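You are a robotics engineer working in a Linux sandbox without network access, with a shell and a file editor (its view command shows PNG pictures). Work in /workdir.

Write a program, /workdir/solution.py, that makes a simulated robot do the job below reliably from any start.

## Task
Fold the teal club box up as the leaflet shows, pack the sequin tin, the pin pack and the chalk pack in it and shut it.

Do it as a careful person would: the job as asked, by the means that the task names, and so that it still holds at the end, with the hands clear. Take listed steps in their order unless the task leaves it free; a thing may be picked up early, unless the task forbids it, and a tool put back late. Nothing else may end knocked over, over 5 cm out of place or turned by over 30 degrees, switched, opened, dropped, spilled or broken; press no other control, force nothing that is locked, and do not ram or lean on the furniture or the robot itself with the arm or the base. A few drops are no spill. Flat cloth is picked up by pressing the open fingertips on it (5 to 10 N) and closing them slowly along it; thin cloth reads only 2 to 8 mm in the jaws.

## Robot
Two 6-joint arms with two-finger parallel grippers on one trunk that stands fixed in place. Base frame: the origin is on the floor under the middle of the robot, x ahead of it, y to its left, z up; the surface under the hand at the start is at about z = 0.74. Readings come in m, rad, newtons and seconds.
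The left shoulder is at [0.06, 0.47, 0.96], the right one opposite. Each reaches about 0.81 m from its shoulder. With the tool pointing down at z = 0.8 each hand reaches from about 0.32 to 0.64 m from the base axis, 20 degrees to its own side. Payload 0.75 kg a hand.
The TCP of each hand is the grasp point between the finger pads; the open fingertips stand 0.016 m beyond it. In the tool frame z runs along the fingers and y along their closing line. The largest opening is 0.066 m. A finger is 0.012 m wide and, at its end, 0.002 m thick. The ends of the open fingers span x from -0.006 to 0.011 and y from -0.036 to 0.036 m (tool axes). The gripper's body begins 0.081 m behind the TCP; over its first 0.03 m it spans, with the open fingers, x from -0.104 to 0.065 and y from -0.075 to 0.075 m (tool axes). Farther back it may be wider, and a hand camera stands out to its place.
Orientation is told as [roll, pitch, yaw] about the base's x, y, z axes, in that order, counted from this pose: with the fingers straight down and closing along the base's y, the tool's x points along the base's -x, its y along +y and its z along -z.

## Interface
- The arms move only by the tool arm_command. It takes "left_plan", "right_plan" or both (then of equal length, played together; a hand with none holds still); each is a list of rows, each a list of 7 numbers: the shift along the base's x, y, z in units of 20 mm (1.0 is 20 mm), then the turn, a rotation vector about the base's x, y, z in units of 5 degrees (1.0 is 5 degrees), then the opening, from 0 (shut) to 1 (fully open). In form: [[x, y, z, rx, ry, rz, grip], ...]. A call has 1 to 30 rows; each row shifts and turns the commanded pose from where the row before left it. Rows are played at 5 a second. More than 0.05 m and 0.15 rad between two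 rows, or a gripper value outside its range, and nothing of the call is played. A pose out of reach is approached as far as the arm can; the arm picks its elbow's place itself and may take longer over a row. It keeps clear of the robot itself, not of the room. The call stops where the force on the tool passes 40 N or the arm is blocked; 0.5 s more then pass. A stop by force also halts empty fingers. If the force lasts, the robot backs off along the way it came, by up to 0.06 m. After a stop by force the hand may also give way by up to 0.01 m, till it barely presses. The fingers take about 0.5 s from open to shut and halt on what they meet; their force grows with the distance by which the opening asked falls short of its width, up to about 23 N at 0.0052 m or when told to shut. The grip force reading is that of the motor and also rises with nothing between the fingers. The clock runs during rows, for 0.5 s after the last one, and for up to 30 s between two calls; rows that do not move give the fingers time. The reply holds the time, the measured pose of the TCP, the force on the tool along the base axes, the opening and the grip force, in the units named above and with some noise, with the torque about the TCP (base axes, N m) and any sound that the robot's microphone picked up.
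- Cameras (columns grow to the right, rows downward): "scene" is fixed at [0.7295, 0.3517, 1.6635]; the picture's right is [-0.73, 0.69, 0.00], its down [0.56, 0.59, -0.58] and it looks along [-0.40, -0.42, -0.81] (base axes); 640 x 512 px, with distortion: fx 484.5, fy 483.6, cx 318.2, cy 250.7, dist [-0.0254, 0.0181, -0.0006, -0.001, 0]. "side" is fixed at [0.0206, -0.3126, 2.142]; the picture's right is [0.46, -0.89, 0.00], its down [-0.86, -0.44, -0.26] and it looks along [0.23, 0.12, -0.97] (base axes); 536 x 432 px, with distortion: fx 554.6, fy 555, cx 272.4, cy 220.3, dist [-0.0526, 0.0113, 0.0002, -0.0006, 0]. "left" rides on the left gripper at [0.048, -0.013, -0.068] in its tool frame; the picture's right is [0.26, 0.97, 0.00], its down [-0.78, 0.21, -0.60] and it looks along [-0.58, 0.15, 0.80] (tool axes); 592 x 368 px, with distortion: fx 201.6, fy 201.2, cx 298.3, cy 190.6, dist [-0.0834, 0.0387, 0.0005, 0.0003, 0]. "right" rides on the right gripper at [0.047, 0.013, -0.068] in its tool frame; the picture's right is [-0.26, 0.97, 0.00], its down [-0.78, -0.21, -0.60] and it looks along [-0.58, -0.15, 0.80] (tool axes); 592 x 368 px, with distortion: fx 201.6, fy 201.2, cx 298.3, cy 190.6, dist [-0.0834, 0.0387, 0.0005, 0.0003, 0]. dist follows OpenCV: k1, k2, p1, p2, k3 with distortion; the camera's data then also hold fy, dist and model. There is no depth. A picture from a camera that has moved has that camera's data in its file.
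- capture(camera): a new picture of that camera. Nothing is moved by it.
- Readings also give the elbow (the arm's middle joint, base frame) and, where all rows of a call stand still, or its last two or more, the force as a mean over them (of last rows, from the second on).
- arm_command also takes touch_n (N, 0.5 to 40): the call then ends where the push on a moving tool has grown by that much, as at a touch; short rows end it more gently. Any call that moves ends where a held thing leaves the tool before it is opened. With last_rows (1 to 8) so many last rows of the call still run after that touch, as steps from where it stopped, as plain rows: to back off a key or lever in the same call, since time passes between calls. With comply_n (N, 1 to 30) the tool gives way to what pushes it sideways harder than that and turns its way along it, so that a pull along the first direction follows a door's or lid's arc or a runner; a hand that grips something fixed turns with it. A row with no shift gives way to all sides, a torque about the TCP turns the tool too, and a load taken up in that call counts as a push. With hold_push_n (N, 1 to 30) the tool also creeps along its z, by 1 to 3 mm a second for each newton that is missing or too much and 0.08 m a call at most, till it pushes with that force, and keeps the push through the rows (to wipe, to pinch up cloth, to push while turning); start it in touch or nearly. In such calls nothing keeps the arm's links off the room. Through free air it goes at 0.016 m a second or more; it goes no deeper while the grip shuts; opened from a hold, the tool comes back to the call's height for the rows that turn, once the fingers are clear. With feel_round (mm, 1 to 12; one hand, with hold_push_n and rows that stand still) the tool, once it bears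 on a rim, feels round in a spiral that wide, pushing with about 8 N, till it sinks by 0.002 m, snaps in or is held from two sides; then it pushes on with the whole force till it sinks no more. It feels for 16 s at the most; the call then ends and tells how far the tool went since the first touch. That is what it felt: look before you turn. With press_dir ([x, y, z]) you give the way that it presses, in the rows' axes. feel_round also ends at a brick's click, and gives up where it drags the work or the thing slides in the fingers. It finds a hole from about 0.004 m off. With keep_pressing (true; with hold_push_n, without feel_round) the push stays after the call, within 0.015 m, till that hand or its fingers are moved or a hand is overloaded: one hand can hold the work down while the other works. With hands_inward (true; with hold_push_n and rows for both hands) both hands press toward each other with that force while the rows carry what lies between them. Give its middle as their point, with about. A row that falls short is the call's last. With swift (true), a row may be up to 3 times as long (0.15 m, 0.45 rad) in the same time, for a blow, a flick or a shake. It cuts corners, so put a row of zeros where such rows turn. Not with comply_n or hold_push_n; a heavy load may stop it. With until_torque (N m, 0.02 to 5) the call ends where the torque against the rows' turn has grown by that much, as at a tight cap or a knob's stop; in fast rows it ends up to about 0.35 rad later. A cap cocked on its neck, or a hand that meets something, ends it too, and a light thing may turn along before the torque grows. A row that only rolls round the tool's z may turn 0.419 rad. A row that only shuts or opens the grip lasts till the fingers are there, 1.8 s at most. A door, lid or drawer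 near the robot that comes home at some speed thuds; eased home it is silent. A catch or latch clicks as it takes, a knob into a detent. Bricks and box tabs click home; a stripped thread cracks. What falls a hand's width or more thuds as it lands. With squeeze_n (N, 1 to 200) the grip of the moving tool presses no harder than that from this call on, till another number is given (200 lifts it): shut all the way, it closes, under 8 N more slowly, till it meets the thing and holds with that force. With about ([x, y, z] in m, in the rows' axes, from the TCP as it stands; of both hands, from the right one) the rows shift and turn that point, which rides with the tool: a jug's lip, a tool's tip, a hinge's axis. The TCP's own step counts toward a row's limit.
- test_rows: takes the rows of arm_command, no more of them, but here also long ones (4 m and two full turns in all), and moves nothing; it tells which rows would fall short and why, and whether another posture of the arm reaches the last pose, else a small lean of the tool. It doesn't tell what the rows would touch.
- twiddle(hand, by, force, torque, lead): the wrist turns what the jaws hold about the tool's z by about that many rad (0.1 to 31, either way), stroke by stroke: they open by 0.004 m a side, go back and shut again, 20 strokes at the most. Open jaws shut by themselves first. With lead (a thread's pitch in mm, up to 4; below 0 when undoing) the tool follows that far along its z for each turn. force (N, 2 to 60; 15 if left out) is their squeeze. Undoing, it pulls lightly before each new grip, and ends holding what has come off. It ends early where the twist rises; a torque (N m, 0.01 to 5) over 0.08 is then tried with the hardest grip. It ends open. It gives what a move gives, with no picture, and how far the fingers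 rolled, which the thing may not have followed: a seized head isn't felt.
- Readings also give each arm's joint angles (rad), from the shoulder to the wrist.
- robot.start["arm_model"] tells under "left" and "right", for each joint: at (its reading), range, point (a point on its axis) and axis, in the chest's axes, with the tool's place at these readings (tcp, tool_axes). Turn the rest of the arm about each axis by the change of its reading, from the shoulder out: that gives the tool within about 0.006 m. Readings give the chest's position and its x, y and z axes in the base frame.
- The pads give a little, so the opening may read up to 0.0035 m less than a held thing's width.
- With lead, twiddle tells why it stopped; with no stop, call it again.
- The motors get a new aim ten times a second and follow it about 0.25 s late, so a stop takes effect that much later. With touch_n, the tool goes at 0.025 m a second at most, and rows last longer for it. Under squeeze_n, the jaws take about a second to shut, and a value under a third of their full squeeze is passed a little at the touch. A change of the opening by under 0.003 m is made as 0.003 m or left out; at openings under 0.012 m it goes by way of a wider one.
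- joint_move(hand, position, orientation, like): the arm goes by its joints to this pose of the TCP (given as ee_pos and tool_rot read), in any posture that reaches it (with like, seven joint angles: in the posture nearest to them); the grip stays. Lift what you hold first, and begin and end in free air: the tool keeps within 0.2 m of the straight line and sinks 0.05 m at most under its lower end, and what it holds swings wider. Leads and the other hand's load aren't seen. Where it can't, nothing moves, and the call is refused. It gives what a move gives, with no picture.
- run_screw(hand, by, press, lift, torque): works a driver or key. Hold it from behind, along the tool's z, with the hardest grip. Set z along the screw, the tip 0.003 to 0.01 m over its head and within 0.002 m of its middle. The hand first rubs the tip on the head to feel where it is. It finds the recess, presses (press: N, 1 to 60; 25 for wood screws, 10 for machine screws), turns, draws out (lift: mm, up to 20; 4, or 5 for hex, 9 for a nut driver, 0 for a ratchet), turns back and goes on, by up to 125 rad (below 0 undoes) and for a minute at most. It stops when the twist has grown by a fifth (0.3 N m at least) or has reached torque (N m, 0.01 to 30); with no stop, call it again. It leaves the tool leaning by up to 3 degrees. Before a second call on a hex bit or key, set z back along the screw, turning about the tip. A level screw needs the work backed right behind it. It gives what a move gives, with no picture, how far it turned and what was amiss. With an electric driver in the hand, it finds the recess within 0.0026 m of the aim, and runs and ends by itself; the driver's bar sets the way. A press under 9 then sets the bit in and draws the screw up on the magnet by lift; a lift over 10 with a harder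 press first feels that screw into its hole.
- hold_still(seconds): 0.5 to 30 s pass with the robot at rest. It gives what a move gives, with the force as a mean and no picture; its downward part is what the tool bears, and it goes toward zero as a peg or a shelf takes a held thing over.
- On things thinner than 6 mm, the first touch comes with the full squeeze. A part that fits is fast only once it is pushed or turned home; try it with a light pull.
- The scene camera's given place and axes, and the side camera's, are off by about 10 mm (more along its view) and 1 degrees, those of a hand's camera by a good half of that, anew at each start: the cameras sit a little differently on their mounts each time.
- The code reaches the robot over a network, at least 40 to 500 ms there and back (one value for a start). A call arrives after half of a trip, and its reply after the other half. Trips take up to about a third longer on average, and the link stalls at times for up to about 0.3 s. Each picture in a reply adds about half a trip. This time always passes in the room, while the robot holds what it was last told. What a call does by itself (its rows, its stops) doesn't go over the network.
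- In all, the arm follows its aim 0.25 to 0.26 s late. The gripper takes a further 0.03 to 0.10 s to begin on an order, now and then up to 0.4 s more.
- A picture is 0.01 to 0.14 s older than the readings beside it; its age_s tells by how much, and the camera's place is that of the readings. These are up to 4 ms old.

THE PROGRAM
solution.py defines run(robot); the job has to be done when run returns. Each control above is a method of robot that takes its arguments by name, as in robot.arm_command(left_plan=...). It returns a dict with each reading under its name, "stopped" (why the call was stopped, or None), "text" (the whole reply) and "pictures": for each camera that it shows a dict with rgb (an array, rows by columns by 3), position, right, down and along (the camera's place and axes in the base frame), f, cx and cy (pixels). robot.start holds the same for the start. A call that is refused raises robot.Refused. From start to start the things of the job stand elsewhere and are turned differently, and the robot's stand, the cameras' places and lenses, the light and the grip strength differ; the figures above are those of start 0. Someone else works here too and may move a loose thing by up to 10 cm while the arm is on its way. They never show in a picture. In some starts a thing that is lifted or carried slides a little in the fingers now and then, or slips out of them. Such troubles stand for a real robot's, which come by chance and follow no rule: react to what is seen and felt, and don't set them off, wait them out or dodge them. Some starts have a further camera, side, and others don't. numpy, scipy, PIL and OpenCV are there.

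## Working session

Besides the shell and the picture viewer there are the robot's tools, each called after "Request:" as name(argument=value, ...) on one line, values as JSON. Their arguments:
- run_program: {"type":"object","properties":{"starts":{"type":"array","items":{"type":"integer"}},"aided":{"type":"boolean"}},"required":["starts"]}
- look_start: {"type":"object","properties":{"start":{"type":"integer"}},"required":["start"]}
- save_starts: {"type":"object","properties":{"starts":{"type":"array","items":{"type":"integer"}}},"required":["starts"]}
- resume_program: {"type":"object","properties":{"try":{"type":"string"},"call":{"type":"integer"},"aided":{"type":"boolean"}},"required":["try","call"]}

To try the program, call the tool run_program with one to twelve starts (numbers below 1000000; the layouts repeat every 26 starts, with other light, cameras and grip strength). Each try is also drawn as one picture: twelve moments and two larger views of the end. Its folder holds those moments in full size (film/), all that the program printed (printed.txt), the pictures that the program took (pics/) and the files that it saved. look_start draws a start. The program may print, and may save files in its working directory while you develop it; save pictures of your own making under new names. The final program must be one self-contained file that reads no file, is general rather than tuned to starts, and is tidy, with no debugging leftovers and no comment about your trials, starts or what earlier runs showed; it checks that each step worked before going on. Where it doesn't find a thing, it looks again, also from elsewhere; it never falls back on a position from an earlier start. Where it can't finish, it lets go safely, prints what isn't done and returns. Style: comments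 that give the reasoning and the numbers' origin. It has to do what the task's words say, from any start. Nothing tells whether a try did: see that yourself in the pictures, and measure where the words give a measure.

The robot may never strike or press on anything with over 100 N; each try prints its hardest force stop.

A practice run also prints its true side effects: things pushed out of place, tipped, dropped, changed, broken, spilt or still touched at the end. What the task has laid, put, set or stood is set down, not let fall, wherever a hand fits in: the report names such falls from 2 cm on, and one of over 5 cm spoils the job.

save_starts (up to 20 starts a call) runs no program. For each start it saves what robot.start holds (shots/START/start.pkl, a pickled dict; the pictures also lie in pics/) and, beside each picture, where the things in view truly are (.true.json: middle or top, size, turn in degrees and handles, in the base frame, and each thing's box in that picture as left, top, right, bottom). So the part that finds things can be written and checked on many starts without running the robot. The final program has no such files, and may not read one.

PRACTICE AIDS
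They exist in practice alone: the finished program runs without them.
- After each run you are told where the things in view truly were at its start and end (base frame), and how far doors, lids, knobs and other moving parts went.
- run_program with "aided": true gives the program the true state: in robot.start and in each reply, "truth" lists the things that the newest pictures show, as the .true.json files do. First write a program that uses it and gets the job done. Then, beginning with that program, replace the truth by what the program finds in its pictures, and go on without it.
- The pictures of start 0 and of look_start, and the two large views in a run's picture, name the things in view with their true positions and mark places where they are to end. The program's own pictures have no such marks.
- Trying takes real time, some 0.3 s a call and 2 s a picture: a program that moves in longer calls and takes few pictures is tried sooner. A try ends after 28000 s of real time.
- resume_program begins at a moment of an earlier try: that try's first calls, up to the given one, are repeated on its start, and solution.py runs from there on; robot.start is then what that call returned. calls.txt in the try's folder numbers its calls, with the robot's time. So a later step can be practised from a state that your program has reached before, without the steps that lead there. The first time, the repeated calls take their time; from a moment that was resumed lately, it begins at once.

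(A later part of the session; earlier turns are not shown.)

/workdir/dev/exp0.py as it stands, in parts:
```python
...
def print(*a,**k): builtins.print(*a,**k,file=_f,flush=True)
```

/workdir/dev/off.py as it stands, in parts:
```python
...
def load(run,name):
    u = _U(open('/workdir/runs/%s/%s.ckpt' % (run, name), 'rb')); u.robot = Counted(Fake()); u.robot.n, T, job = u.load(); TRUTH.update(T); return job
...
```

```bash
cd /workdir/dev; cat e_plan.py f_hands.py
```

```text
# ---------------------------------------------------------------- planning the moves

PLATE_FRONT, PLATE_TOP = .185, .835
UPPER_ARM_BALLS = np.arange(len(BALL_RADII)) >= len(BALL_RADII) - len(LINK_SHARES)


def plate_gap(balls):
    x, _, z = np.moveaxis(balls, -1, 0)
    return np.where(UPPER_ARM_BALLS, 1, np.hypot(np.maximum(x - PLATE_FRONT, 0), np.maximum(z - PLATE_TOP, 0))) - BALL_RADII


def room_gap(balls):
    """Each ball's distance from the table, the robot's plate and the leaflet's stand."""
    x, y, z = np.moveaxis(balls, -1, 0)
    table = np.where(FINGERS, 1, z - TABLE)
    leaflet = np.maximum((.60 - x) * .87 + (z - TABLE) * .5, np.abs(y + .12) - .30)
    return np.minimum(np.minimum(table, leaflet) - BALL_RADII, plate_gap(balls))


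def arm_gap(postures, swept):
    """For each of an arm's postures, given as balls, the least distance from all that the other arm sweeps."""
    radii = np.resize(BALL_RADII, swept.size // 3)
    gaps = (cdist(postures.reshape(-1, 3), swept.reshape(-1, 3)) - radii).min(1)
    return (gaps.reshape(postures.shape[:-1]) - BALL_RADII).min(-1)


class Way:
    """Row by row: where a fingertip is, its push, the jaws' opening, how far the hand has turned (a rotation vector),
    and the box as it should then stand."""

    def __init__(self, box, point, opening=0., force=ZERO, turn=ZERO):
        self.columns = [box], [point], [opening], [force], [turn]
        self.boxes, self.points, self.openings, self.forces, self.turns = self.columns

    def to(self, point=None, force=None, opening=None, box=None, turn=None, step=.012, rows=1):
        """Goes on evenly to these values, in so many rows at least; what isn't given stays."""
        if point is not None:
            rows = max(rows, int(np.ceil(norm(point - self.points[-1]) / step)))
        for values, last in zip(self.columns[1:], (point, opening, force, turn)):
            values.extend(np.linspace(values[-1], values[-1] if last is None else last, rows + 1)[1:])
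        self.boxes.extend([box or self.boxes[-1]] * rows)
        return self

    def by(self, shift, **others):
        return self.to(self.points[-1] + shift, **others)

    def onward(self):
        """A new way that begins where this one ends."""
        return Way(*(values[-1] for values in self.columns))

    def pieces(self, rows):
        for first in range(0, len(self.points) - 1, rows):
            piece = self.onward()
            for part, values in zip(piece.columns, self.columns):
                part[:] = values[first:first + rows + 1]
            yield piece

    def samples(self):
        """The ends and a row for about every 25 mm or 15 degrees."""
        moves = norm(np.diff(self.points, axis=0), axis=1) / .025 + norm(np.diff(self.turns, axis=0), axis=1) / rad(15)
        rows = {*np.unique(np.r_[0, np.cumsum(moves)] // 1, return_index=True)[1], len(moves)}
        return [tuple(values[row] for values in self.columns) for row in sorted(rows)]


class Grip:
    """How a hand follows its ways: the tool's axes and which finger leads (see pad). The merit ranks the choices."""

    def __init__(self, arm, axes, finger=0, bias=0.):
        self.arm, self.axes, self.finger, self.bias = arm, axes, finger, bias
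        self.ways, self.swept, self.merit = [], None, bias

    def path(self, way, shift=ZERO):
        return self.arm.trace(np.array(way.points) + shift, spin(np.array(way.turns)) @ self.axes, np.array(way.openings),
                              np.array(way.forces), self.finger)

    def tip(self):
        return self.arm.tip(self.finger)


def pad_grips(arm, outward, tilt, leans=(0,)):
    """Grips whose outer finger has its pad toward -outward and is tilted to reach under; they may lean sideways."""
    upright = tool_axes(leaning(-outward, tilt), outward)
    return [Grip(arm, upright @ about(1, rad(lean)) * vec(finger, finger, 1), finger, -abs(lean) * .008)
            for lean in leans for finger in (1, -1)]


def wall_grips(arm, across, leans):
    """Grips that take an upright wall between the jaws, leaning along it."""
    return [Grip(arm, tool_axes(leaning(np.cross(across, UP), lean), across * way), 0, -abs(lean) * .008)
            for lean in leans for way in (1, -1)]


def tip_grips(arm, point, tilts):
    """Grips for the shut fingers' tip at any roll, leaning more or less away from the shoulder."""
    away = deg(np.arctan2(*(point - arm.shoulder)[1::-1]))
    return [Grip(arm, tool_axes(leaning(level(away + turn), tilt), level(away + turn + 90)) @ about(2, rad(roll)), 0,
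                 (tilts[0] - tilt) * .008)
            for tilt in tilts for turn in (range(-75, 76, 25) if tilt else [0]) for roll in range(0, 360, 45)]


def rated(grips, ways, things, bare=FINGERS, meanwhile=()):
    """Those grips of one arm that can follow the ways. Ample room adds 1 to the merit, the least allowed adds 0.
    The balls marked as bare may touch the box. At the ways' end the hand also keeps clear of the boxes in meanwhile."""
    arm = grips[0].arm
    axes, fingers = np.array([grip.axes for grip in grips]), np.array([grip.finger for grip in grips])
    ease, swept = np.ones(len(grips)), []
    samples = [sample for way in ways for sample in way.samples()]
    for box, point, opening, force, turn in samples:
        q = arm.postures(point, spin(turn) @ axes, opening, fingers)
        balls = arm.balls(q, opening)
        gap = np.minimum(room_gap(balls) - .004, np.where(bare, 1, box.distance(balls) - BALL_RADII - .002))
        ease = np.min([ease, joint_room(q) / .25, gap.min(-1) / .02, thing_gap(balls, things).min(-1) / .01], axis=0)
        if norm(force) > 5:
            # The robot refuses an aim that meets its own body, even where the hand never gets that far.
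            aim = q + arm.torques(q, force, pad(fingers, opening)) / STIFFNESS
            swept.append(arm.balls(aim, opening))
            ease = np.min([ease, joint_room(aim) / .2, plate_gap(swept[-1]).min(-1) / .012], axis=0)
        swept.append(balls)
    for box in meanwhile:
        ease = np.minimum(ease, np.where(bare, 1, box.distance(balls) - BALL_RADII - .002).min(-1) / .02)
    for grip, room, balls in zip(grips, ease, np.swapaxes(swept, 0, 1)):
        grip.ways, grip.swept, grip.merit = ways, balls, grip.bias + room
    return [grip for grip, room in zip(grips, ease) if room > 0]


def thing_gap(balls, things):
    gap = np.ones(balls.shape[:-1])
    for thing in things:
        gap = np.minimum(gap, thing.distance(balls) - BALL_RADII)
    return gap


def best_pair(workers, holders, fit=lambda worker, holder: 0):
    """The working and the holding grip that have most merit together and keep clear of each other."""
    best, found = -np.inf, None
    holders = sorted(holders, key=lambda grip: -grip.merit)
    for worker in sorted(workers, key=lambda grip: -grip.merit):
        merits = [(worker.merit + holder.merit + fit(worker, holder), holder) for holder in holders
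                  if holder.arm is not worker.arm]
        merits.sort(key=lambda entry: -entry[0])
        for first in range(0, len(merits), 100):
            batch = [(merit, holder) for merit, holder in merits[first:first + 100] if merit > best]
            if not batch:
                break
            gaps = arm_gap(np.array([holder.swept[-2:] for _, holder in batch]), worker.swept).min(-1)
            for (merit, holder), gap in zip(batch, gaps):
                merit += min(0, (gap - .04) / .02)
                if gap > .012 and merit > best:
                    best, found = merit, (worker, holder)
    log('pair', len(workers), len(holders), round(best, 2), *([found[0].arm.name, round(found[0].merit, 2), round(found[1].merit, 2), arm_gap(found[1].swept[-1], found[0].swept) * 1000] if found else []))
    return found


# ---------------------------------------------------------------- the hands at work

HOLD = 22           # N on the card: the table's friction then takes most of the other hand's push
SLIDE = 14          # N on the card for sliding it
TABLE_FRICTION = .44
TILTS = 15, 28, 40


class Hands(Rig):
    """Both arms with what is known of the things on the table."""

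    def __init__(self, robot):
        super().__init__(robot)
        self.box = None
        self.items = {}
        self.front_hand, self.lid_hand = self.arms['right'], self.arms['left']
        self.holds = {}     # for a hand that presses on the box: its grip

    def obstacles(self):
        return list(self.items.values())

    def clearance(self, arm, path):
        """Row by row, how far a path keeps from everything else."""
        balls, other = arm.balls(path.q, path.opening), self.other(arm)
        gaps = [room_gap(balls), thing_gap(balls, self.obstacles()), balls[..., 2] - TABLE - BALL_RADII]
        if self.box:
            gaps.append(self.box.distance(balls) - BALL_RADII)
        return np.minimum(np.min(gaps, axis=(0, 2)), arm_gap(balls, other.balls(other.q, other.opening)) - .01)

    def home(self, arm):
        """High and to the hand's own side, out of the other hand's and the cameras' way."""
        return arm.postures(vec(.33, -.40, .93) * arm.mirror, DOWN, 0)

    def route(self, arm, goal, opening):
        """The shortest of some ways round that keeps 25 mm from everything, or else as far as its two ends do."""
        def raised(q, rise, back):
            place, axes = arm.pose(q)
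            return arm.solve(place + UP * rise + unit((arm.shoulder - place) * vec(1, 1, 0)) * back, axes)

        start, home = arm.goal.q[-1], self.home(arm)
        detours = [[[]] + [[via] for via in (raised(q, rise, back) for rise in (.04, .09, .16) for back in (0, .06))
                           if joint_room(via) > 0] for q in (start, goal)]
        routes = [[start, *out, *middle, *back, goal] for out in detours[0] for back in detours[1] for middle in ([], [home])]
        paths = sorted((sum((swing(a, b, opening) for a, b in zip(r[1:], r[2:])), swing(r[0], r[1], opening))
                        for r in routes), key=len)
        wanted = min(.025, self.clearance(arm, Path([start, goal], opening)).min() - .002)
        gaps = []
        for path in paths:
            gaps.append(self.clearance(arm, path).min())
            if gaps[-1] >= wanted:
                return path
        if max(gaps) < min(.004, wanted):
            raise Trouble(f'the {arm.name} arm has no free way')
        return paths[np.argmax(gaps)]

    def go(self, arm, goal, opening):
        """Takes an arm through free air to a posture."""
        arm.trim = np.zeros(6)
        for _ in range(3):
            if self.play({arm: self.route(arm, goal, opening)}):
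                return arm.learn_aim()
        raise Trouble(f'the {arm.name} arm was stopped on its way')

    def park(self, *arms):
        for arm in arms or self.arms.values():
            self.let_go(arm)
            if np.abs(arm.goal.q[-1] - self.home(arm)).max() > .01:
                self.go(arm, self.home(arm), arm.goal.opening[-1])

    def approach(self, grip):
        """Brings the hand to the start of its first way; the other hand makes room if it has to."""
        first, other = grip.path(grip.ways[0])[:1], self.other(grip.arm)
        if other not in self.holds and arm_gap(other.balls(other.q, other.opening), grip.swept) < .05:
            self.park(other)
        self.go(grip.arm, first.q[0], first.opening[0])

    def follow(self, grip, way, shift=ZERO):
        """Follows a way and returns how far from its end the fingertip is left. A holding hand pushes back."""
        paths = {grip.arm: grip.path(way, shift)[1:]}
        for arm, hold in self.holds.items():
            forces = -UP * HOLD - np.array(way.forces[1:]) * vec(.5, .5, 0)
            paths[arm] = Path(np.repeat(arm.goal.q, len(forces), 0), 0., arm.torques(arm.goal.q, forces))
        if not self.play(paths):
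            raise Trouble(f'the {grip.arm.name} hand was stopped')
        return grip.tip() - way.points[-1] - shift

    def holding_grips(self, spots, arms, meanwhile):
        """All grips with which a hand can press on one of the spots (panel, x, y) of the box."""
        found = []
        for arm in arms:
            for spot in spots:
                point = self.box.at(*spot) + UP * CARD / 2
                way = Way(self.box, point + UP * .07).to(point + UP * .004, step=.015).to(point).to(force=-UP * HOLD, rows=3)
                found += rated(tip_grips(arm, point, TILTS), [way], self.obstacles(), TIPS, meanwhile)
        return found

    def hold(self, grip):
        if self.holds.get(grip.arm) is grip:
            return
        self.let_go(grip.arm)
        self.approach(grip)
        self.play({grip.arm: grip.path(grip.ways[0])})
        self.holds[grip.arm], grip.place = grip, grip.arm.tip()
        say(self, 'hold', grip.arm)

    def let_go(self, arm):
        grip = self.holds.pop(arm, None)
        if grip:
            self.play({arm: grip.path(Way(self.box, arm.tip()).by(UP * .002).by(UP * .066, step=.02))})

    def underway(self, pose):
        """The box at every 8 mm or 2.5 degrees of its way to a pose (x, y, yaw)."""
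        first = self.box.pose
        change = self.box.change_to(pose)
        return [self.box.changed(dict(zip(('x', 'y', 'yaw'), first + change * share)))
                for share in steps(0, 1, 1 / max(norm(change[:2]) / .008, abs(change[2]) / 2.5, 4))]

    def shift(self, pose):
        """One hand takes a side wall between its jaws and moves the box by it."""
        boxes, grips = self.underway(pose), []
        for sign, wall in (1, 'right side'), (-1, 'left side'):
            for y in (-35, 0, 35):
                points = [box.at(wall, sign * 110, y) for box in boxes]
                down = Way(self.box, points[0] + UP * .07, .03).to(points[0])
                along = down.onward().to(opening=0., rows=4)
                for box, point in zip(boxes[1:], points[1:]):
                    along.to(point, box=box, turn=turn_between(self.box.axes, box.axes))
                up = along.onward().to(rows=2).to(opening=.03, rows=3).by(UP * .07, step=.02)
                for arm in self.arms.values():
                    grips += rated(wall_grips(arm, self.box.axes[:, 0], range(-40, 41, 10)), [down, along, up], self.obstacles())
        if not grips:
            raise Trouble('no hand reaches a side wall to move the box')
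        grip = max(grips, key=lambda grip: grip.merit)
        for arm in self.arms.values():
            self.let_go(arm)
        self.approach(grip)
        for way in grip.ways:
            self.follow(grip, way)
            say(self, 'shift', grip, ['right side', 'left side'])
        self.box = boxes[-1]

    def slide(self, pose, spots):
        """Both hands press on the card and take it to a new place; a fingertip grips the card better than the table does.
        The spots are two lists of (panel, x, y)."""
        boxes = self.underway(pose)
        choices = []
        for arm, places in zip((self.front_hand, self.lid_hand), spots):
            choices.append([])
            for spot in places:
                points = [box.at(*spot, 1.5) for box in boxes]
                down = Way(self.box, points[0] + UP * .07).to(points[0] + UP * .004, step=.015)
                along = down.onward().by(-UP * .004).to(force=-UP * SLIDE, rows=3)
                for box, point, last in zip(boxes[1:], points[1:], points):
                    along.to(point, (unit(point - last) * TABLE_FRICTION - UP) * SLIDE, box=box)
                along.to(rows=2)
                up = along.onward().by(UP * .002, force=ZERO).by(UP * .06, step=.02)
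                choices[-1] += rated(tip_grips(arm, points[0], TILTS), [down, along, up], self.obstacles(), TIPS)
        pair = best_pair(sorted(choices[0], key=lambda grip: -grip.merit)[:20], choices[1])
        if not pair:
            raise Trouble('the hands cannot both reach the box to slide it')
        for arm in self.arms.values():
            self.let_go(arm)
        for grip in pair:
            self.approach(grip)
        for part in range(3):
            self.play({grip.arm: grip.path(grip.ways[part])[1:] for grip in pair})
            [say(self, 'slide', grip) for grip in pair if part == 1]
        self.box = boxes[-1]
```

```bash
cd /workdir/dev; cat g_fold.py x_dbg.py t_job.py t6.py b.sh
```

```text
# ---------------------------------------------------------------- folding

CREASE_TORQUE = 1.3     # N m that it takes to turn a crease, for each metre of its length


def crease_force(box, crease, point):
    """The push square to the card with which a fingertip at that point keeps a crease turning."""
    parent, spot, away, _ = PANELS[crease]
    length = np.ptp(OUTLINES[crease] @ away[::-1])
    lever = np.cross(np.cross(box.away(crease), box.inward(crease)), point - box.at(parent, *spot))
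    return lever * CREASE_TORQUE * length / (lever @ lever)


def prying_ways(box, crease, edge, top, push, held=None):
    """A flat panel leaves no gap for a finger. So the fingertip pushes against its cut edge and lifts it by friction.
    The push goes toward the place where the blank is held, or the blank would turn about that."""
    foot, out = box.at(*edge, -1.5), box.away(crease)
    aside = ZERO if held is None else ((held - foot) / ((foot - held) @ out) + out) * vec(1, 1, 0)
    down = Way(box, foot + out * .008 + UP * .06, FULL_OPENING).by(-UP * .055)
    touch = down.onward().by(-UP * .005, force=-UP * 4, rows=2).to(foot, -out * 4 - UP * 4, step=.003)
    for forward, downward, rows in (7, 4, 2), (7, 11, 3), (push, 11, 2), (push, 4, 3):
        touch.to(force=(aside - out) * forward - UP * downward, rows=rows)
    lift = touch.onward()
    for angle in steps(0, top, top / 14):
        bent = box.changed({crease: angle})
        point = bent.at(*edge, -1.5)
        lift.to(point, crease_force(bent, crease, point) * min(1, .6 + angle / 10) + (aside - bent.away(crease)) * push, box=bent)
    lift.to(rows=3)
    off = lift.onward().by(bent.away(crease) * .008, force=ZERO, rows=3)
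    return [down, touch, lift, off.to(foot + out * .008 + UP * (point - foot)[2])]


def sweeping_way(box, crease, edge, top, tilt):
    """The pad goes under a raised edge and carries it round; past upright the fingertip presses on the card's face."""
    rest, out = box.state[crease], box.changed({crease: 0}).away(crease)
    rim, down = box.at(*edge, -1.5), leaning(-out, tilt)
    under = min(rim[2] - TABLE - MM, .014)
    way = Way(box, rim + out * .01 + UP * .015, FULL_OPENING).to(rim + out * .008 + down * under, step=.008)
    way.to(rim + down * under, step=.003)
    for angle in steps(rest, top, 4.5):
        bent = box.changed({crease: angle})
        rim = bent.at(*edge, -1.5)
        point = rim + (down if angle < 90 - tilt else -bent.away(crease)) * np.interp(angle, [50, 80], [under, .014])
        turning = crease_force(bent, crease, rim if angle < 90 - tilt else point)
        way.to(point, turning - bent.away(crease) * norm(turning) * np.interp(angle, [20, 60], [1.5, 0]), box=bent)
    return way


def easing_way(way, rest, crease):
    """Back along a sweep till the crease is at rest, so that the panel doesn't snap back, and then up."""
    back = way.onward()
    for box, point in list(zip(way.boxes, way.points))[::-3]:
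        if box.state[crease] > rest - 25:
            back.to(point, ZERO, box=box, step=.02)
    return back.by(UP * .04, step=.02)


def ear_ways(box, ear, grip=None):
    """A fingertip goes round an ear's upright crease and back. It pushes low down and far out, and sinks all the while:
    higher up, or rising, it would turn the side wall instead. The way stands back by as much as the grip's finger
    sticks out toward the ear."""
    _, (x, y), _, _ = PANELS[ear]
    rest, top = box.state[ear], 160

    def tip(angle, height):
        bent = box.changed({ear: angle})
        point = bent.at(ear, np.sign(x) * 95, y + np.sign(y) * np.interp(angle, [30, 90], [42, 37]), -1.5)
        if grip:
            point = point - bent.inward(ear) * (FINGER_CORNERS * vec(1, grip.finger, 1) @ grip.axes.T @ bent.inward(ear)).max()
        return vec(*point[:2], TABLE + height)

    way = Way(box, tip(rest - 30, .09), .04).by(-UP * .04, step=.015).to(tip(rest - 15, .016))
    for angle in steps(rest - 8, top, 8):
        point, bent = tip(angle, np.interp(angle, [70, top], [.016, .012])), box.changed({ear: angle})
        way.to(point, crease_force(bent, ear, point) * (angle > rest), box=box.changed({ear: max(angle, rest)}))
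    back = way.onward()
    for angle in steps(top, 50, 20)[1:]:
        back.to(tip(angle, np.interp(angle, [80, top], [.007, .012])), ZERO, box=box.changed({ear: max(angle, 80)}), step=.02)
    return [way, back.by(UP * .08, step=.02)]


def rolled(box, angle):
    """The box with its front wall upright and the inner wall turned over it by that angle, on its two creases."""
    top = min(angle * .6, 90)
    return box.changed({'front': 89, 'top': top, 'inner': angle - top})


def rolling_way(box, x):
    """The leading fingertip turns the inner wall over and down while the other one comes down outside the front wall.
    The jaws then close on the two."""
    def tip(bent):
        return bent.at('inner', x, -165, -1.5)

    forward, rest = -box.changed({'front': 0}).away('front'), box.state['top'] + box.state['inner']
    way = Way(box, tip(box) - forward * .035 + UP * .05, .05).by(-UP * .05)
    for angle in steps(box.state['front'] - 8, 88, 5):
        bent = box.changed({'front': angle})
        way.to(tip(bent), crease_force(bent, 'front', tip(bent)) * (angle > box.state['front']), box=bent)
    outside = rolled(box, 0).at('front', x, -110, -1.5)
    for angle in steps(rest, 148, 7):
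        bent = rolled(box, angle)
        gap = (tip(bent) - outside) @ forward
        way.to(tip(bent), crease_force(bent, 'inner', tip(bent)) * (UP if angle > 90 else .85) - bent.away('inner') * np.interp(angle, [30, 60, 100], [0, 2.5, 0]),
               np.interp(angle, [100, 135], [.05, gap + .008]), bent)
    return way.to(vec(*way.points[-1][:2], TABLE + .009), ZERO, step=.004)


class Folder(Hands):

    def bring(self, pose):
        """Takes the box to where both hands reach the next steps well."""
        for _ in range(3):
            change = self.box.change_to(pose)
            if norm(change[:2]) < .012 and abs(change[2]) < 3.5:
                return
            if min(self.box.state['left side'], self.box.state['right side']) > 60:
                self.shift(pose)
            else:
                self.slide(pose, [[('base', x, y) for x in (-30, 30) for y in (-30, 20)],
                                  [('lid', x, y) for x in (-35, 35) for y in (170, 230)]])
            self.look()

    def pair_up(self, workers, spots, fit=lambda worker, holder: 0):
        """Picks one of the working grips, sets the other hand on one of the spots to hold the box, and returns the two.
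        A hold that is already there is kept if it will do."""
        meanwhile = workers and [box for way in workers[0].ways for box, *_ in way.samples()]
        holders = self.holding_grips(spots, {self.other(grip.arm) for grip in workers}, meanwhile[::2])
        for grip in self.holds.values():
            holders += rated([grip], grip.ways, self.obstacles(), TIPS, meanwhile)
        pair = best_pair(workers, holders, lambda worker, holder: fit(worker, holder) + .5 * (holder in self.holds.values()))
        if not pair:
            raise Trouble('the hands cannot both reach the box')
        self.let_go(pair[0].arm)
        self.hold(pair[1])
        return pair

    def fold_up(self, crease, edges, spots, top, least, pried=None, press=0):
        """Strokes a panel up to the top angle, again if need be, till it stays at the least angle."""
        for _ in range(5):
            if self.box.state[crease] >= least:
                return
            self.stroke(crease, edges, spots, top, pried or crease, press)
            self.look()
        raise Trouble(f'the {crease} does not stay up')

    def stroke(self, crease, edges, spots, top, pried, press):
        box, tilt = self.box, 8
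        out, workers, edge_of = box.changed({crease: 0}).away(crease), [], {}
        flat = box.at(*edges[0], -1.5)[2] < TABLE + .005
        for edge in edges:
            sweep = sweeping_way(box.changed({pried: 14}) if flat else box, crease, edge, top, tilt)
            ways = prying_ways(box, pried, edge, 40, 12) * int(flat) + [sweep, easing_way(sweep, top * .6, crease)]
            for arm in self.arms.values():
                workers += rated(pad_grips(arm, out, tilt), ways, self.obstacles())
            edge_of |= {grip: edge for grip in workers if grip.ways is ways}

        def fit(worker, holder):
            # A push that is out of line with the hold needs friction that is then missing for the lift.
            line = worker.ways[0].points[0] - holder.ways[0].points[-1]
            return -(np.cross(line, out)[2] / (line @ out) / .3) ** 2
        worker, holder = self.pair_up(workers, spots, fit)
        sweep, ease = worker.ways[-2:]
        names, shift = [crease] + ['top', 'inner'] * (crease == 'front'), ZERO
        self.approach(worker)
        if flat:
            down, touch, lift, off = prying_ways(box, pried, edge_of[worker], 40, 12, holder.ways[0].points[-1])
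            self.follow(worker, down)
            miss = self.follow(worker, touch)
            say(self, 'touch', worker, names)
            shift = out * (miss @ out) + UP * miss[2]
            if norm(shift) < .015:
                miss = self.follow(worker, lift, shift)
                say(self, 'lift', worker, names)
            if miss @ out < -.012:
                return self.follow(worker, Way(box, worker.tip(), FULL_OPENING).by(UP * .06))
            self.follow(worker, off, shift)
        self.follow(worker, sweep.to(force=sweep.forces[-1] + unit(sweep.forces[-1]) * press, rows=3), shift)
        self.take(self.robot.hold_still(seconds=4))
        say(self, 'dwell', worker, names)
        self.follow(worker, ease, shift)

    def fold_side(self, side):
        sign = 1 if side == 'right' else -1
        self.fold_up(side + ' side', [(side + ' side', 134.5 * sign, y) for y in (-55, -28, 0, 28, 55)],
                     [('base', x * sign, y) for x in (-45, -10) for y in (-50, -25, 0, 25, 50)], 154, 83, press=8)

    def square_side(self, side):
        """Pushes a side wall in till its ears stop it. Friction in the crease leaves it wherever other work has pushed
        it out to, up to some 15 degrees."""
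        wall, sign, workers = side + ' side', 1 if side == 'right' else -1, []
        out = self.box.axes[:, 0] * sign
        for y in (-45, 0, 45):
            first, last = (self.box.changed({wall: angle}).at(wall, sign * 124, y, -1.5) for angle in (self.box.state[wall] - 15, 93))
            push = Way(self.box, first + UP * .05, .03).by(-UP * .05).to(last, -out * 4, step=.004).to(rows=2)
            back = push.onward().to(first, ZERO, step=.004).by(UP * .05, step=.02)
            for arm in self.arms.values():
                workers += rated(pad_grips(arm, out, 8, range(-40, 41, 10)), [push, back], self.obstacles())
        worker, holder = self.pair_up(workers, [('base', x, y) for x in (-35, 0, 35) for y in (-30, 10, 50)])
        self.approach(worker)
        for way in worker.ways:
            self.follow(worker, way)
            say(self, 'square', worker, [wall])

    def fold_ear(self, ear):
        box, workers = self.box, []
        ways = ear_ways(box, ear)
        across, along = (unit(box.changed({ear: angle}).inward(ear) * vec(1, 1, 0)) for angle in (0, 90))
        for arm in self.arms.values():
            grips = [Grip(arm, tool_axes(leaning(across, 13) + along * np.tan(rad(lean)), -(across + along * .4) * finger),
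                          finger, -abs(lean - 32) * .012) for lean in (0, 10, 20, 32, 40, 46) for finger in (1, -1)]
            workers += rated(grips, ways, self.obstacles())
        spots = [('base', x, y) for x in (-35, 0, 35) for y in (-45, 0, 45)] + [('back', 0, 105), ('front', 0, -105)]
        worker, holder = self.pair_up(workers, spots, lambda _, grip: -(norm(grip.ways[0].points[-1] - ways[0].points[-1]) / .25) ** 2)
        worker.ways = ear_ways(box, ear, worker)
        self.approach(worker)
        self.follow(worker, worker.ways[0])
        self.take(self.robot.hold_still(seconds=2))
        say(self, 'ear', worker, [ear, PANELS[ear][0]])
        self.follow(worker, worker.ways[1])
        self.look()

    def fold_front(self):
        self.fold_up('front', [('inner', 0, -182.5)], [('base', x, y) for x in (-25, 0, 25) for y in (30, 55)], 100, 35, 'top')

    def roll_over(self):
        box = self.box
        way = rolling_way(box, 0)
        out = box.changed({'front': 0}).away('front')
        workers = rated(pad_grips(self.front_hand, -out, 0), [way], self.obstacles())
        worker, holder = self.pair_up(workers, [('base', x, y) for x in (-25, 0, 25) for y in (30, 55)])
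        self.approach(worker)
        self.follow(worker, way)
        self.jaws(worker.arm, 0)
        self.jaws(worker.arm, 0)
        self.follow(worker, Way(box, worker.tip()).to(force=-UP * 25, rows=5).to(rows=5).to(force=ZERO, rows=2))
        self.jaws(worker.arm, .024)
        presser, strip = Grip(worker.arm, worker.axes), box.at('base', 0, -77.5, 51)
        press = Way(box, presser.tip(), .024).by(UP * .05, step=.02).to(strip + UP * .006, opening=0., rows=2).to(strip, rows=2)
        self.follow(presser, press.to(force=-UP * 18, rows=5).to(rows=2).by(UP * .002, force=ZERO, rows=2).by(UP * .04))
        say(self, 'pressed', worker, ['front', 'top', 'inner'])
        self.look()

    def fold_wing(self, side):
        sign = 1 if side == 'right' else -1
        self.fold_up(side + ' wing', [(side + ' wing', 121 * sign, y) for y in (190, 210, 230, 250)],
                     [('lid', x * sign, y) for x in (-45, -10, 15) for y in (165, 190, 215, 240)], 146, 80)

    def fold_flap(self):
        self.fold_up('flap', [('flap', x, 322) for x in (-40, -20, 0, 20, 40)],
                     [('lid', x, y) for x in (-60, -40, -20, 0, 20, 40, 60) for y in (165, 185)], 160, 80, press=12)


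def lid_way(boxes, tilts, reaches):
    """The pad goes under the lid's raised end and carries it through these states, the hand tilting over with it."""
    out = boxes[0].axes[:, 1]

    def place(box, tilt, reach):
        rim, down = box.at('lid', 0, 284, -1.5), leaning(-out, tilt)
        steep = box.state['back'] + box.state['lid'] > 90 - tilt
        point = rim + (-box.away('lid') if steep else down) * min(reach, rim[2] - TABLE - .004)
        return point, crease_force(box, 'back' if box.state['back'] < 90 else 'lid', point if steep else rim)

    def turn(tilt):
        return -boxes[0].axes[:, 0] * rad(tilt - 8)
    first = place(boxes[0], tilts[0], reaches[0])[0]
    way = Way(boxes[0], first + out * .04 + UP * .02, FULL_OPENING, turn=turn(tilts[0])).by(-UP * .02).to(first, step=.008)
    for box, tilt, reach in zip(boxes, tilts, reaches):
        way.to(*place(box, tilt, reach), box=box, turn=turn(tilt))
    return way
import builtins, pickle, time, os, sys
_f = open('out.txt', 'w')
np.set_printoptions(precision=1, suppress=True, linewidth=220)
def log(*a, **k): builtins.print(*[round(float(x), 2) if isinstance(x, float) else x for x in a], **k, file=_f, flush=True)
def odd(r): return [l[:200] for l in r['text'].split('\n') if not l.startswith(('stops so', 'left_', 'right_', 'chest', 'time', 'left joints', 'right joints'))] or ''
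NAMES = {n: n for n in PANELS if n != 'base'} | {'front': 'front wall', 'top': 'wall top', 'inner': 'inner wall', 'back': 'back wall', 'flap': 'lid flap', 'left wing': 'left lid wing', 'right wing': 'right lid wing'}
TRUTH = {}
def truth(r):
    TRUTH.update({t['name'].replace('teal club box ', ''): t for t in r.get('truth') or []}); return TRUTH
def true_box(r):
    T = truth(r)
    if 'teal club box' not in T: return None
    b = T['teal club box']; now = {t['name'].replace('teal club box ', '') for t in r.get('truth') or []}
    st = {n: T[m]['now'] for n, m in NAMES.items() if m in T} | {'x': b['centre'][0], 'y': b['centre'][1], 'yaw': b['yaw']}
    use = [n for n in NAMES if NAMES[n] in now and PANELS[n][0] == 'base']
    if use:
        def res(x):
            B = Box(st | dict(zip(('x', 'y', 'yaw'), x)))
            return np.concatenate([(B.at(n, *PANELS[n][1]) - T[NAMES[n]]['pivot'])[:2] for n in use] + [x[:2] - b['centre'][:2], [(x[2] - b['yaw']) * .001]])
        st |= dict(zip(('x', 'y', 'yaw'), least_squares(res, [st['x'], st['y'], st['yaw']], x_scale=[.001, .001, 1]).x))
    return Box(st)
def say(rig, tag, arm, names=(), last=[None]):
    finger = getattr(arm, 'finger', 0); arm = getattr(arm, 'arm', arm)
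    T = truth(rig.reply); B = true_box(rig.reply) or rig.box; g = arm.goal; tip = pad(finger, g.opening[-1]); loc = lambda p: (p - B.middle) @ B.axes * 1000 + [0, 0, 1.5]
    c = lambda v: ' '.join('%.1f' % x for x in v); now = vec(B.state['x'] * 1000, B.state['y'] * 1000, B.state['yaw'], T.get('teal club box', {}).get('tilt', 0))
    moved = last[0] is None or np.abs(now - last[0]).max() > 1.4
    if moved: last[0] = now
    log(tag, '%.0fs' % rig.reply['time_s'], arm.name[0], 'tip', c(loc(arm.tip(finger))), '| miss', c(loc(arm.point(arm.q, pad(finger, arm.opening))) - loc(arm.point(g.q[-1], tip))), '| F', ' '.join('%.0f' % x for x in arm.force @ B.axes), '|', c([B.state[n] for n in names]), *(['| box', c(now)] if moved else []), *odd(rig.reply))
class Counted:
    def __init__(self, robot, n=0): self._r, self.n, self.start, self.Refused = robot, n, robot.start, robot.Refused
    def __getattr__(self, k):
        f = getattr(self._r, k)
        def call(**a): self.n += 1; return f(**a)
        return call
class _P(pickle.Pickler):
    def persistent_id(self, o):
        if isinstance(o, type) and globals().get(o.__name__) is o and o.__module__ == __name__: return o.__name__
        if isinstance(o, Counted): return 'robot'
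class _U(pickle.Unpickler):
    def persistent_load(self, k): return self.robot if k == 'robot' else globals()[k]
def mark(job, name):
    reply, job.reply = job.reply, None
    with open(name + '.ckpt', 'wb') as f: _P(f).dump((job.robot.n, TRUTH, job))
    job.reply = reply; log('=== mark', name, 'call', job.robot.n, '%.0fs' % reply['time_s'])
def restore(robot, run, name):
    u = _U(open('/workdir/runs/%s/%s.ckpt' % (run, name), 'rb')); u.robot = Counted(robot); u.robot.n, T, job = u.load(); TRUTH.update(T); job.take(robot.start); return job
REC = []
def record(rig, paths):
    for a in paths: REC.append(dict(arm=a.name, t=rig.reply['time_s'], aim=a.solve(*a.aim), q=a.solve(a.read_place, a.read_axes), goal=a.goal.q[-1] - a.zero, F=a.force, T=vec(*rig.reply[a.name + '_torque']), h=a.heading.copy(), ff=a.goal.torque[-1], doubt=a.aim_doubt.copy(), trim=a.trim.copy()))
    with open('rec.pkl', 'ab') as f: pickle.dump(REC[-len(paths):], f)
class Job(Folder):
    def look(self):
        r = self.robot.capture(camera='side'); self.box = true_box(r)
        log('box %.0f %.0f %.1f |' % (self.box.state['x'] * 1e3, self.box.state['y'] * 1e3, self.box.state['yaw']), ' '.join('%s %.0f' % (k, v) for k, v in self.box.state.items() if k in PANELS and abs(v) > 1.5))
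def fresh(robot):
    job = Job(Counted(robot)); L, R = job.arms['left'], job.arms['right']; truth(robot.start)
    L.zero=rad([.1,-.1,.1,-1.3,1.1,3.8]); R.zero=rad([-1.1,-.3,.3,3,-.1,-.5])
    for a in (L,R): a.goal=Path(a.q,FULL_OPENING)
    job.park(); job.look(); return job
def run(robot):
    try: main(robot)
    except Trouble as e: log('TROUBLE', e)
def shutway(box):
    b0,l0=box.state['back'],box.state['lid']; out=box.axes[:,1]
    A=steps(b0+l0,180,3); back=np.interp(A,[b0+l0,118],[b0,91])
    boxes=[box.changed({'back':b,'lid':a-min(b,90)}) for a,b in zip(A,back)]
    reach=np.interp(A,[50,80,118,180],[30,45,75,45]); tilts=np.interp(A,[50,110,180],[50,50,30])
    pts=[b.at('lid',0,284-r,-3.5) for b,r in zip(boxes,reach)]
    way=Way(box,pts[0]+out*.05+UP*.01).to(pts[0]+out*.01,step=.01)
    for b,p,t in zip(boxes,pts,tilts): way.to(p,crease_force(b,'back' if b.state['back']<90 else 'lid',p),box=b,turn=-box.axes[:,0]*rad(t-50))
    return way
def shutgrips(arm,box): return [Grip(arm,tool_axes(leaning(-box.axes[:,1],50),box.axes[:,0])@about(2,rad(r))) for r in range(0,360,90)]
def stopgrips(arm,box):
    p=box.at('base',0,-85,32); way=Way(box,p-box.axes[:,1]*.015+UP*.06,FULL_OPENING).by(-UP*.06).to(p-box.axes[:,1]*.005,step=.003).to(rows=2)
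    return rated([Grip(arm,tool_axes(leaning(box.axes[:,1],t),box.axes[:,0]*s),0,-abs(t-30)*.01) for t in (20,30,40) for s in (1,-1)],[way],[])
def main(robot):
    job = restore(robot,'052_start23','p4'); L, R = job.arms['left'], job.arms['right']
    N=['back','lid','flap','right wing','left wing','right back ear','left back ear']
    box=job.box; out=box.axes[:,1]
    sweep=shutway(box)
    w,h=best_pair(rated(shutgrips(L,box),[sweep],[]),stopgrips(R,box))
    job.approach(h); job.follow(h,h.ways[0]); say(job,'stop',h)
    job.go(L,w.path(sweep).q[0],0.)
    for p in sweep.pieces(5):
        job.follow(w,p); b=p.boxes[-1].state; job.reply['truth']=job.robot.capture(camera='side')['truth']; say(job,'sweep %.0f %.0f'%(b['back'],b['lid']),w,N)
        if norm(L.force)>16: raise Trouble('jam')
    mark(job,'down')
    p=sweep.onward().to(force=-UP*12-out*3,rows=4).to(rows=3); job.follow(w,p); say(job,'press',w,N)
    job.take(job.robot.hold_still(seconds=4)); say(job,'dwell',w,N)
    job.follow(w,p.onward().by(UP*.004,force=ZERO,rows=3)); say(job,'ease',w,N)
    job.follow(w,p.onward().by(UP*.03,force=ZERO,rows=3)); say(job,'ease',w,N)
    job.take(job.robot.hold_still(seconds=4)); say(job,'wait',w,N); job.look()
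#!/bin/sh
cd /workdir/dev; cat a_kin.py b_rig.py c_box.py e_plan.py f_hands.py g_fold.py x_dbg.py "$@" > ../solution.py; python3 -m pyflakes ../solution.py 2>/dev/null | head; python3 -m py_compile ../solution.py
```

View /tmp/leaf.png

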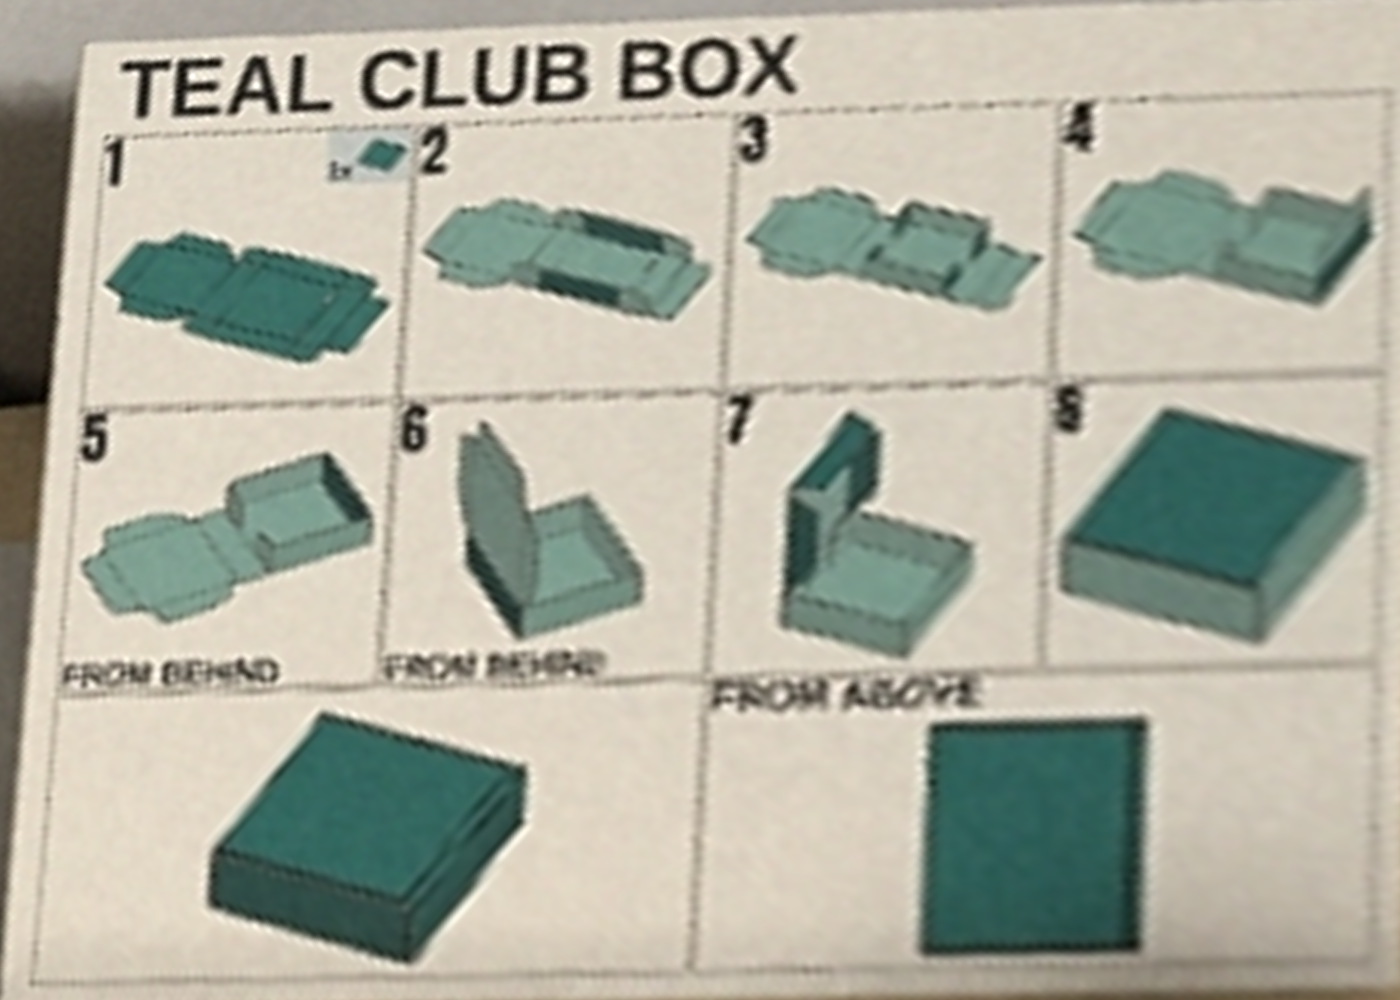

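```bash
cd /workdir; ls runs | tail -8; cat runs/053_start23/out.txt; ls runs/053_start23 runs/053_start23/film; cat runs/053_start23/printed.txt | tail -30; cat dev/t7.py; cat dev/off.py
```

```text
046_start23
047_start23
048_start23
049_start23
050_start23
051_start23
052_start23
053_start23
pair 4 6 1.9 left 1.0 0.9 50.03
stop 749s r tip -0.8 -90.7 32.0 | miss -0.8 -0.7 -1.5 | F -2 -1 0 |  | box 409.0 -44.0 4.8 0.0
sweep 38 16 755s l tip -1.3 204.8 128.8 | miss -1.3 1.2 0.3 | F -2 2 -0 | 38.8 15.5 100.9 91.3 86.4 92.8 98.1
sweep 48 18 757s l tip -3.1 165.2 143.0 | miss -1.6 -0.6 0.7 | F -2 1 -0 | 50.8 17.2 100.9 91.3 86.4 92.8 98.1 | box 410.2 -46.2 4.7 0.0
sweep 61 21 759s l tip -3.3 126.7 150.2 | miss -2.8 -0.9 0.3 | F -2 2 1 | 62.5 20.1 100.9 91.3 86.4 92.8 98.1
sweep 73 23 762s l tip -3.3 91.4 143.3 | miss -2.7 0.3 -0.5 | F -0 3 1 | 73.7 22.9 100.9 91.3 86.4 92.8 98.0
sweep 85 26 764s l tip -3.2 61.0 128.6 | miss -2.6 0.4 -1.1 | F -2 3 0 | 85.3 25.4 100.9 91.3 86.4 92.8 98.0
sweep 91 36 766s l tip -2.7 36.9 114.2 | miss -1.9 1.2 -3.8 | F -2 4 1 | 90.6 35.6 100.9 91.3 86.4 92.8 98.0
sweep 91 51 768s l tip -2.6 15.3 102.7 | miss -1.2 2.3 -5.2 | F -1 3 2 | 90.7 51.8 100.9 91.3 87.6 93.4 98.0 | box 410.6 -45.5 4.8 2.0
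sweep 91 66 770s l tip -1.5 -1.6 85.3 | miss 0.9 3.5 -5.6 | F -3 4 1 | 90.7 66.9 100.9 91.3 87.7 93.4 98.0 | box 411.6 -46.6 4.8 0.0
sweep 91 81 772s l tip -1.4 -16.6 61.8 | miss 0.9 3.3 -5.8 | F -2 4 2 | 90.7 83.7 100.8 91.3 87.8 93.4 98.0
sweep 91 90 774s l tip -0.7 -22.8 47.4 | miss 1.9 3.1 -3.7 | F -3 5 4 | 90.7 92.1 100.7 91.3 87.8 93.4 98.0
=== mark down call 247 774s
press 776s l tip -0.6 -23.2 47.0 | miss 2.0 2.6 -4.1 | F 1 1 6 | 90.7 92.1 100.7 91.3 87.8 93.4 98.0
dwell 781s l tip -0.6 -23.2 47.0 | miss 2.0 2.6 -4.1 | F 1 2 8 | 90.7 92.1 101.1 91.3 87.8 93.4 98.0
ease 782s l tip 0.1 -25.2 57.6 | miss 1.9 0.7 2.5 | F 0 -1 -0 | 90.0 87.1 100.7 91.3 87.8 93.4 97.9
ease 784s l tip -1.1 -25.7 83.0 | miss 0.8 0.2 1.9 | F 0 -1 -1 | 86.4 77.7 100.7 91.3 87.8 93.4 94.2
wait 789s l tip -0.3 -27.3 85.9 | miss 1.5 -1.2 4.9 | F 1 -2 -1 | 86.0 76.8 100.7 91.3 87.8 92.2 94.2
box 411 -46 5.0 | front 90 top 82 inner 97 back 86 lid 77 flap 101 right side 90 right front ear 90 right back ear 92 right wing 91 left side 90 left front ear 90 left back ear 94 left wing 88
runs/053_start23:
calls.txt
down.ckpt
film
film.png
out.txt
pics
printed.txt
rec.pkl
solution.py

runs/053_start23/film:
00_719s.png
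01_719s.png
02_719s.png
03_757s.png
04_757s.png
05_757s.png
06_757s.png
07_757s.png
08_757s.png
09_789s.png
10_789s.png
11_789s.png
def main(robot):
    job = restore(robot,'018_start23','parked'); L, R = job.arms['left'], job.arms['right']; D=[]
    def rec(tag):
        for a in (L,R):
            D.append(dict(tag=tag,arm=a.name,t=job.reply['time_s'],aim=a.solve(*a.aim),q=a.solve(a.read_place,a.read_axes),goal=a.goal.q[-1]-a.zero,F=a.force,T=vec(*job.reply[a.name+'_torque']),h=a.heading.copy(),ff=a.goal.torque[-1],sag=a.sag(a.q)))
        pickle.dump(D,open('d.pkl','wb'))
    for pl,pr,tilt in((vec(.40,.30,TABLE),vec(.44,-.46,TABLE),0),(vec(.565,.17,TABLE),vec(.575,-.27,TABLE),15)):
        G={}
        for a,p in((L,pl),(R,pr)):
            ax=tool_axes(leaning(p-a.shoulder,tilt),vec(0,1,0)); G[a]=(Grip(a,ax),p)
            job.go(a,a.trace(p+UP*.06,ax,0.).q[0],0.); rec('free')
        job.play({a:g.path(Way(None,p+UP*.06).to(p+UP*.01)) for a,(g,p) in G.items()}); rec('free')
        job.take(robot.hold_still(seconds=2)); rec('free')
        job.play({a:g.path(Way(None,p+UP*.01).to(p).to(force=-UP*25,rows=3)) for a,(g,p) in G.items()}); rec('press')
        last=-UP*25
        for F in([0,0,-25],[12,0,-25],[12,0,-25],[-12,0,-25],[0,12,-25],[0,-12,-25],[0,-12,-25],[0,0,-25],[0,0,-12],[0,0,-12],[0,0,-4],[0,0,-12],[0,0,-25]):
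            F=vec(*F); job.play({a:g.path(Way(None,p,force=last).to(force=F,rows=3).to(rows=3)) for a,(g,p) in G.items()}); rec('F'); last=F
            log(F,'|',-L.force,(L.tip()-pl)*1e3,'|',-R.force,(R.tip()-pr)*1e3)
        job.play({a:g.path(Way(None,p).by(UP*.06)) for a,(g,p) in G.items()}); rec('free')
        job.take(robot.hold_still(seconds=2)); rec('free')
import os,sys,pickle
os.chdir('/workdir/dev')
src=''.join(open(f).read() for f in os.environ.get('PARTS','a_kin.py b_rig.py c_box.py e_plan.py f_hands.py g_fold.py x_dbg.py t_job.py').split())
exec(src.replace("_f = open('out.txt', 'w')","_f = sys.stdout"))
class Fake:
    Refused=Exception
    def __init__(s,n=23): s.start=pickle.load(open('/workdir/shots/%d/start.pkl'%n,'rb'))
def load(run,name):
    u = _U(open('/workdir/runs/%s/%s.ckpt' % (run, name), 'rb')); u.robot = Counted(Fake()); u.robot.n, T, job = u.load(); TRUTH.update(T); return job
def desc(g):
    z=g.axes[:,2]; p=g.ways[0].points[-1]; q=g.path(g.ways[0]).q[-1]; away=deg(np.arctan2(*(p-g.arm.shoulder)[1::-1]))
    return '%s tilt %.0f head %.0f up_tool %s merit %.2f q %s'%(g.arm.name,deg(np.arccos(-z[2])),deg(np.arctan2(z[1],z[0]))-away,np.round(g.axes[2],2).tolist(),g.merit,deg(q))
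```

```bash
cd /workdir; cat > /tmp/t.py <<'E'
import pickle,json,glob
for f in glob.glob('/workdir/shots/23/pics/*side.true.json'):
    d=json.load(open(f))
    for t in (d if isinstance(d,list) else d.get('things',d)): print(json.dumps(t)[:420])
E
python3 /tmp/t.py; ls shots/23/pics
```

```text
{"name": "teal club box", "centre": [0.392, -0.147, 0.741], "size": [0.173, 0.163, 0.003], "yaw": -6.0, "tilt": 0, "foot_top_z": [0.74, 0.743], "box": [272, 156, 345, 233]}
{"name": "sequin tin", "centre": [0.557, -0.383, 0.75], "size": [0.05, 0.05, 0.02], "yaw": -59.0, "tilt": 0, "foot_top_z": [0.74, 0.76], "box": [392, 114, 415, 135]}
{"name": "teal club box inside", "top": [0.392, -0.145, 0.743], "size": [0.146, 0.126], "yaw": -6.0}
{"name": "pin pack", "centre": [0.311, -0.419, 0.75], "size": [0.062, 0.042, 0.02], "yaw": -86.0, "tilt": 0, "foot_top_z": [0.74, 0.76], "box": [409, 215, 439, 235]}
{"name": "chalk pack", "centre": [0.303, 0.243, 0.749], "size": [0.07, 0.036, 0.019], "yaw": -34.0, "tilt": 0, "foot_top_z": [0.74, 0.759], "box": [136, 217, 153, 234]}
{"name": "teal club box left lid wing", "centre": [0.313, 0.071, 0.741], "handles": [[0.301, 0.084, 0.741]], "moves": "turns", "axis": [0.1, 0.99, 0.0], "pivot": [0.331, 0.067, 0.741], "now": 0.0, "shut_open": [90.0, 0.0]}
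{"name": "teal club box left back ear", "centre": [0.293, -0.031, 0.741], "handles": [[0.304, -0.012, 0.741]], "moves": "turns", "axis": [0.99, -0.1, 0.0], "pivot": [0.289, -0.058, 0.741], "now": 0.0, "shut_open": [90.0, 0.0], "box": [248, 228, 273, 246]}
{"name": "teal club box lid", "centre": [0.413, 0.058, 0.741], "moves": "turns", "axis": [0.99, -0.1, 0.0], "pivot": [0.405, -0.018, 0.741], "now": 0.0, "shut_open": [90.0, 0.0], "box": [190, 153, 257, 219]}
{"name": "teal club box back wall", "centre": [0.403, -0.042, 0.741], "moves": "turns", "axis": [0.99, -0.1, 0.0], "pivot": [0.4, -0.066, 0.741], "now": -0.0, "shut_open": [90.0, 0.0], "box": [254, 154, 277, 227]}
{"name": "teal club box inner wall", "centre": [0.376, -0.306, 0.741], "handles": [[0.374, -0.322, 0.741]], "moves": "turns", "axis": [-0.99, 0.1, 0.0], "pivot": [0.378, -0.283, 0.741], "now": 0.0, "shut_open": [90.0, 0.0], "box": [363, 165, 387, 234]}
{"name": "teal club box left side", "centre": [0.282, -0.136, 0.741], "moves": "turns", "axis": [0.1, 0.99, 0.0], "pivot": [0.306, -0.138, 0.741], "now": 0.0, "shut_open": [90.0, 0.0], "box": [271, 227, 339, 253]}
{"name": "teal club box lid flap", "centre": [0.423, 0.154, 0.741], "handles": [[0.424, 0.166, 0.741]], "moves": "turns", "axis": [0.99, -0.1, 0.0], "pivot": [0.421, 0.134, 0.741], "now": 0.0, "shut_open": [90.0, 0.0], "box": [173, 154, 193, 204]}
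{"name": "teal club box wall top", "centre": [0.378, -0.28, 0.741], "moves": "turns", "axis": [-0.99, 0.1, 0.0], "pivot": [0.379, -0.276, 0.741], "now": -0.0, "shut_open": [90.0, 0.0], "box": [360, 164, 367, 234]}
{"name": "teal club box front wall", "centre": [0.381, -0.252, 0.741], "moves": "turns", "axis": [-0.99, 0.1, 0.0], "pivot": [0.384, -0.228, 0.741], "now": -0.0, "shut_open": [90.0, 0.0], "box": [340, 162, 365, 235]}
{"name": "teal club box right front ear", "centre": [0.491, -0.265, 0.741], "handles": [[0.484, -0.287, 0.741]], "moves": "turns", "axis": [-0.99, 0.1, 0.0], "pivot": [0.495, -0.236, 0.741], "now": -0.0, "shut_open": [90.0, 0.0], "box": [344, 143, 369, 163]}
{"name": "teal club box right lid wing", "centre": [0.513, 0.051, 0.741], "handles": [[0.528, 0.061, 0.741]], "moves": "turns", "axis": [-0.1, -0.99, 0.0], "pivot": [0.494, 0.05, 0.741], "now": 0.0, "shut_open": [90.0, 0.0], "box": [204, 136, 255, 156]}
000_left.json
000_left.png
000_left.true.json
000_right.json
000_right.png
000_right.true.json
000_scene.json
000_scene.png
000_scene.true.json
000_side.json
000_side.png
000_side.true.json
```

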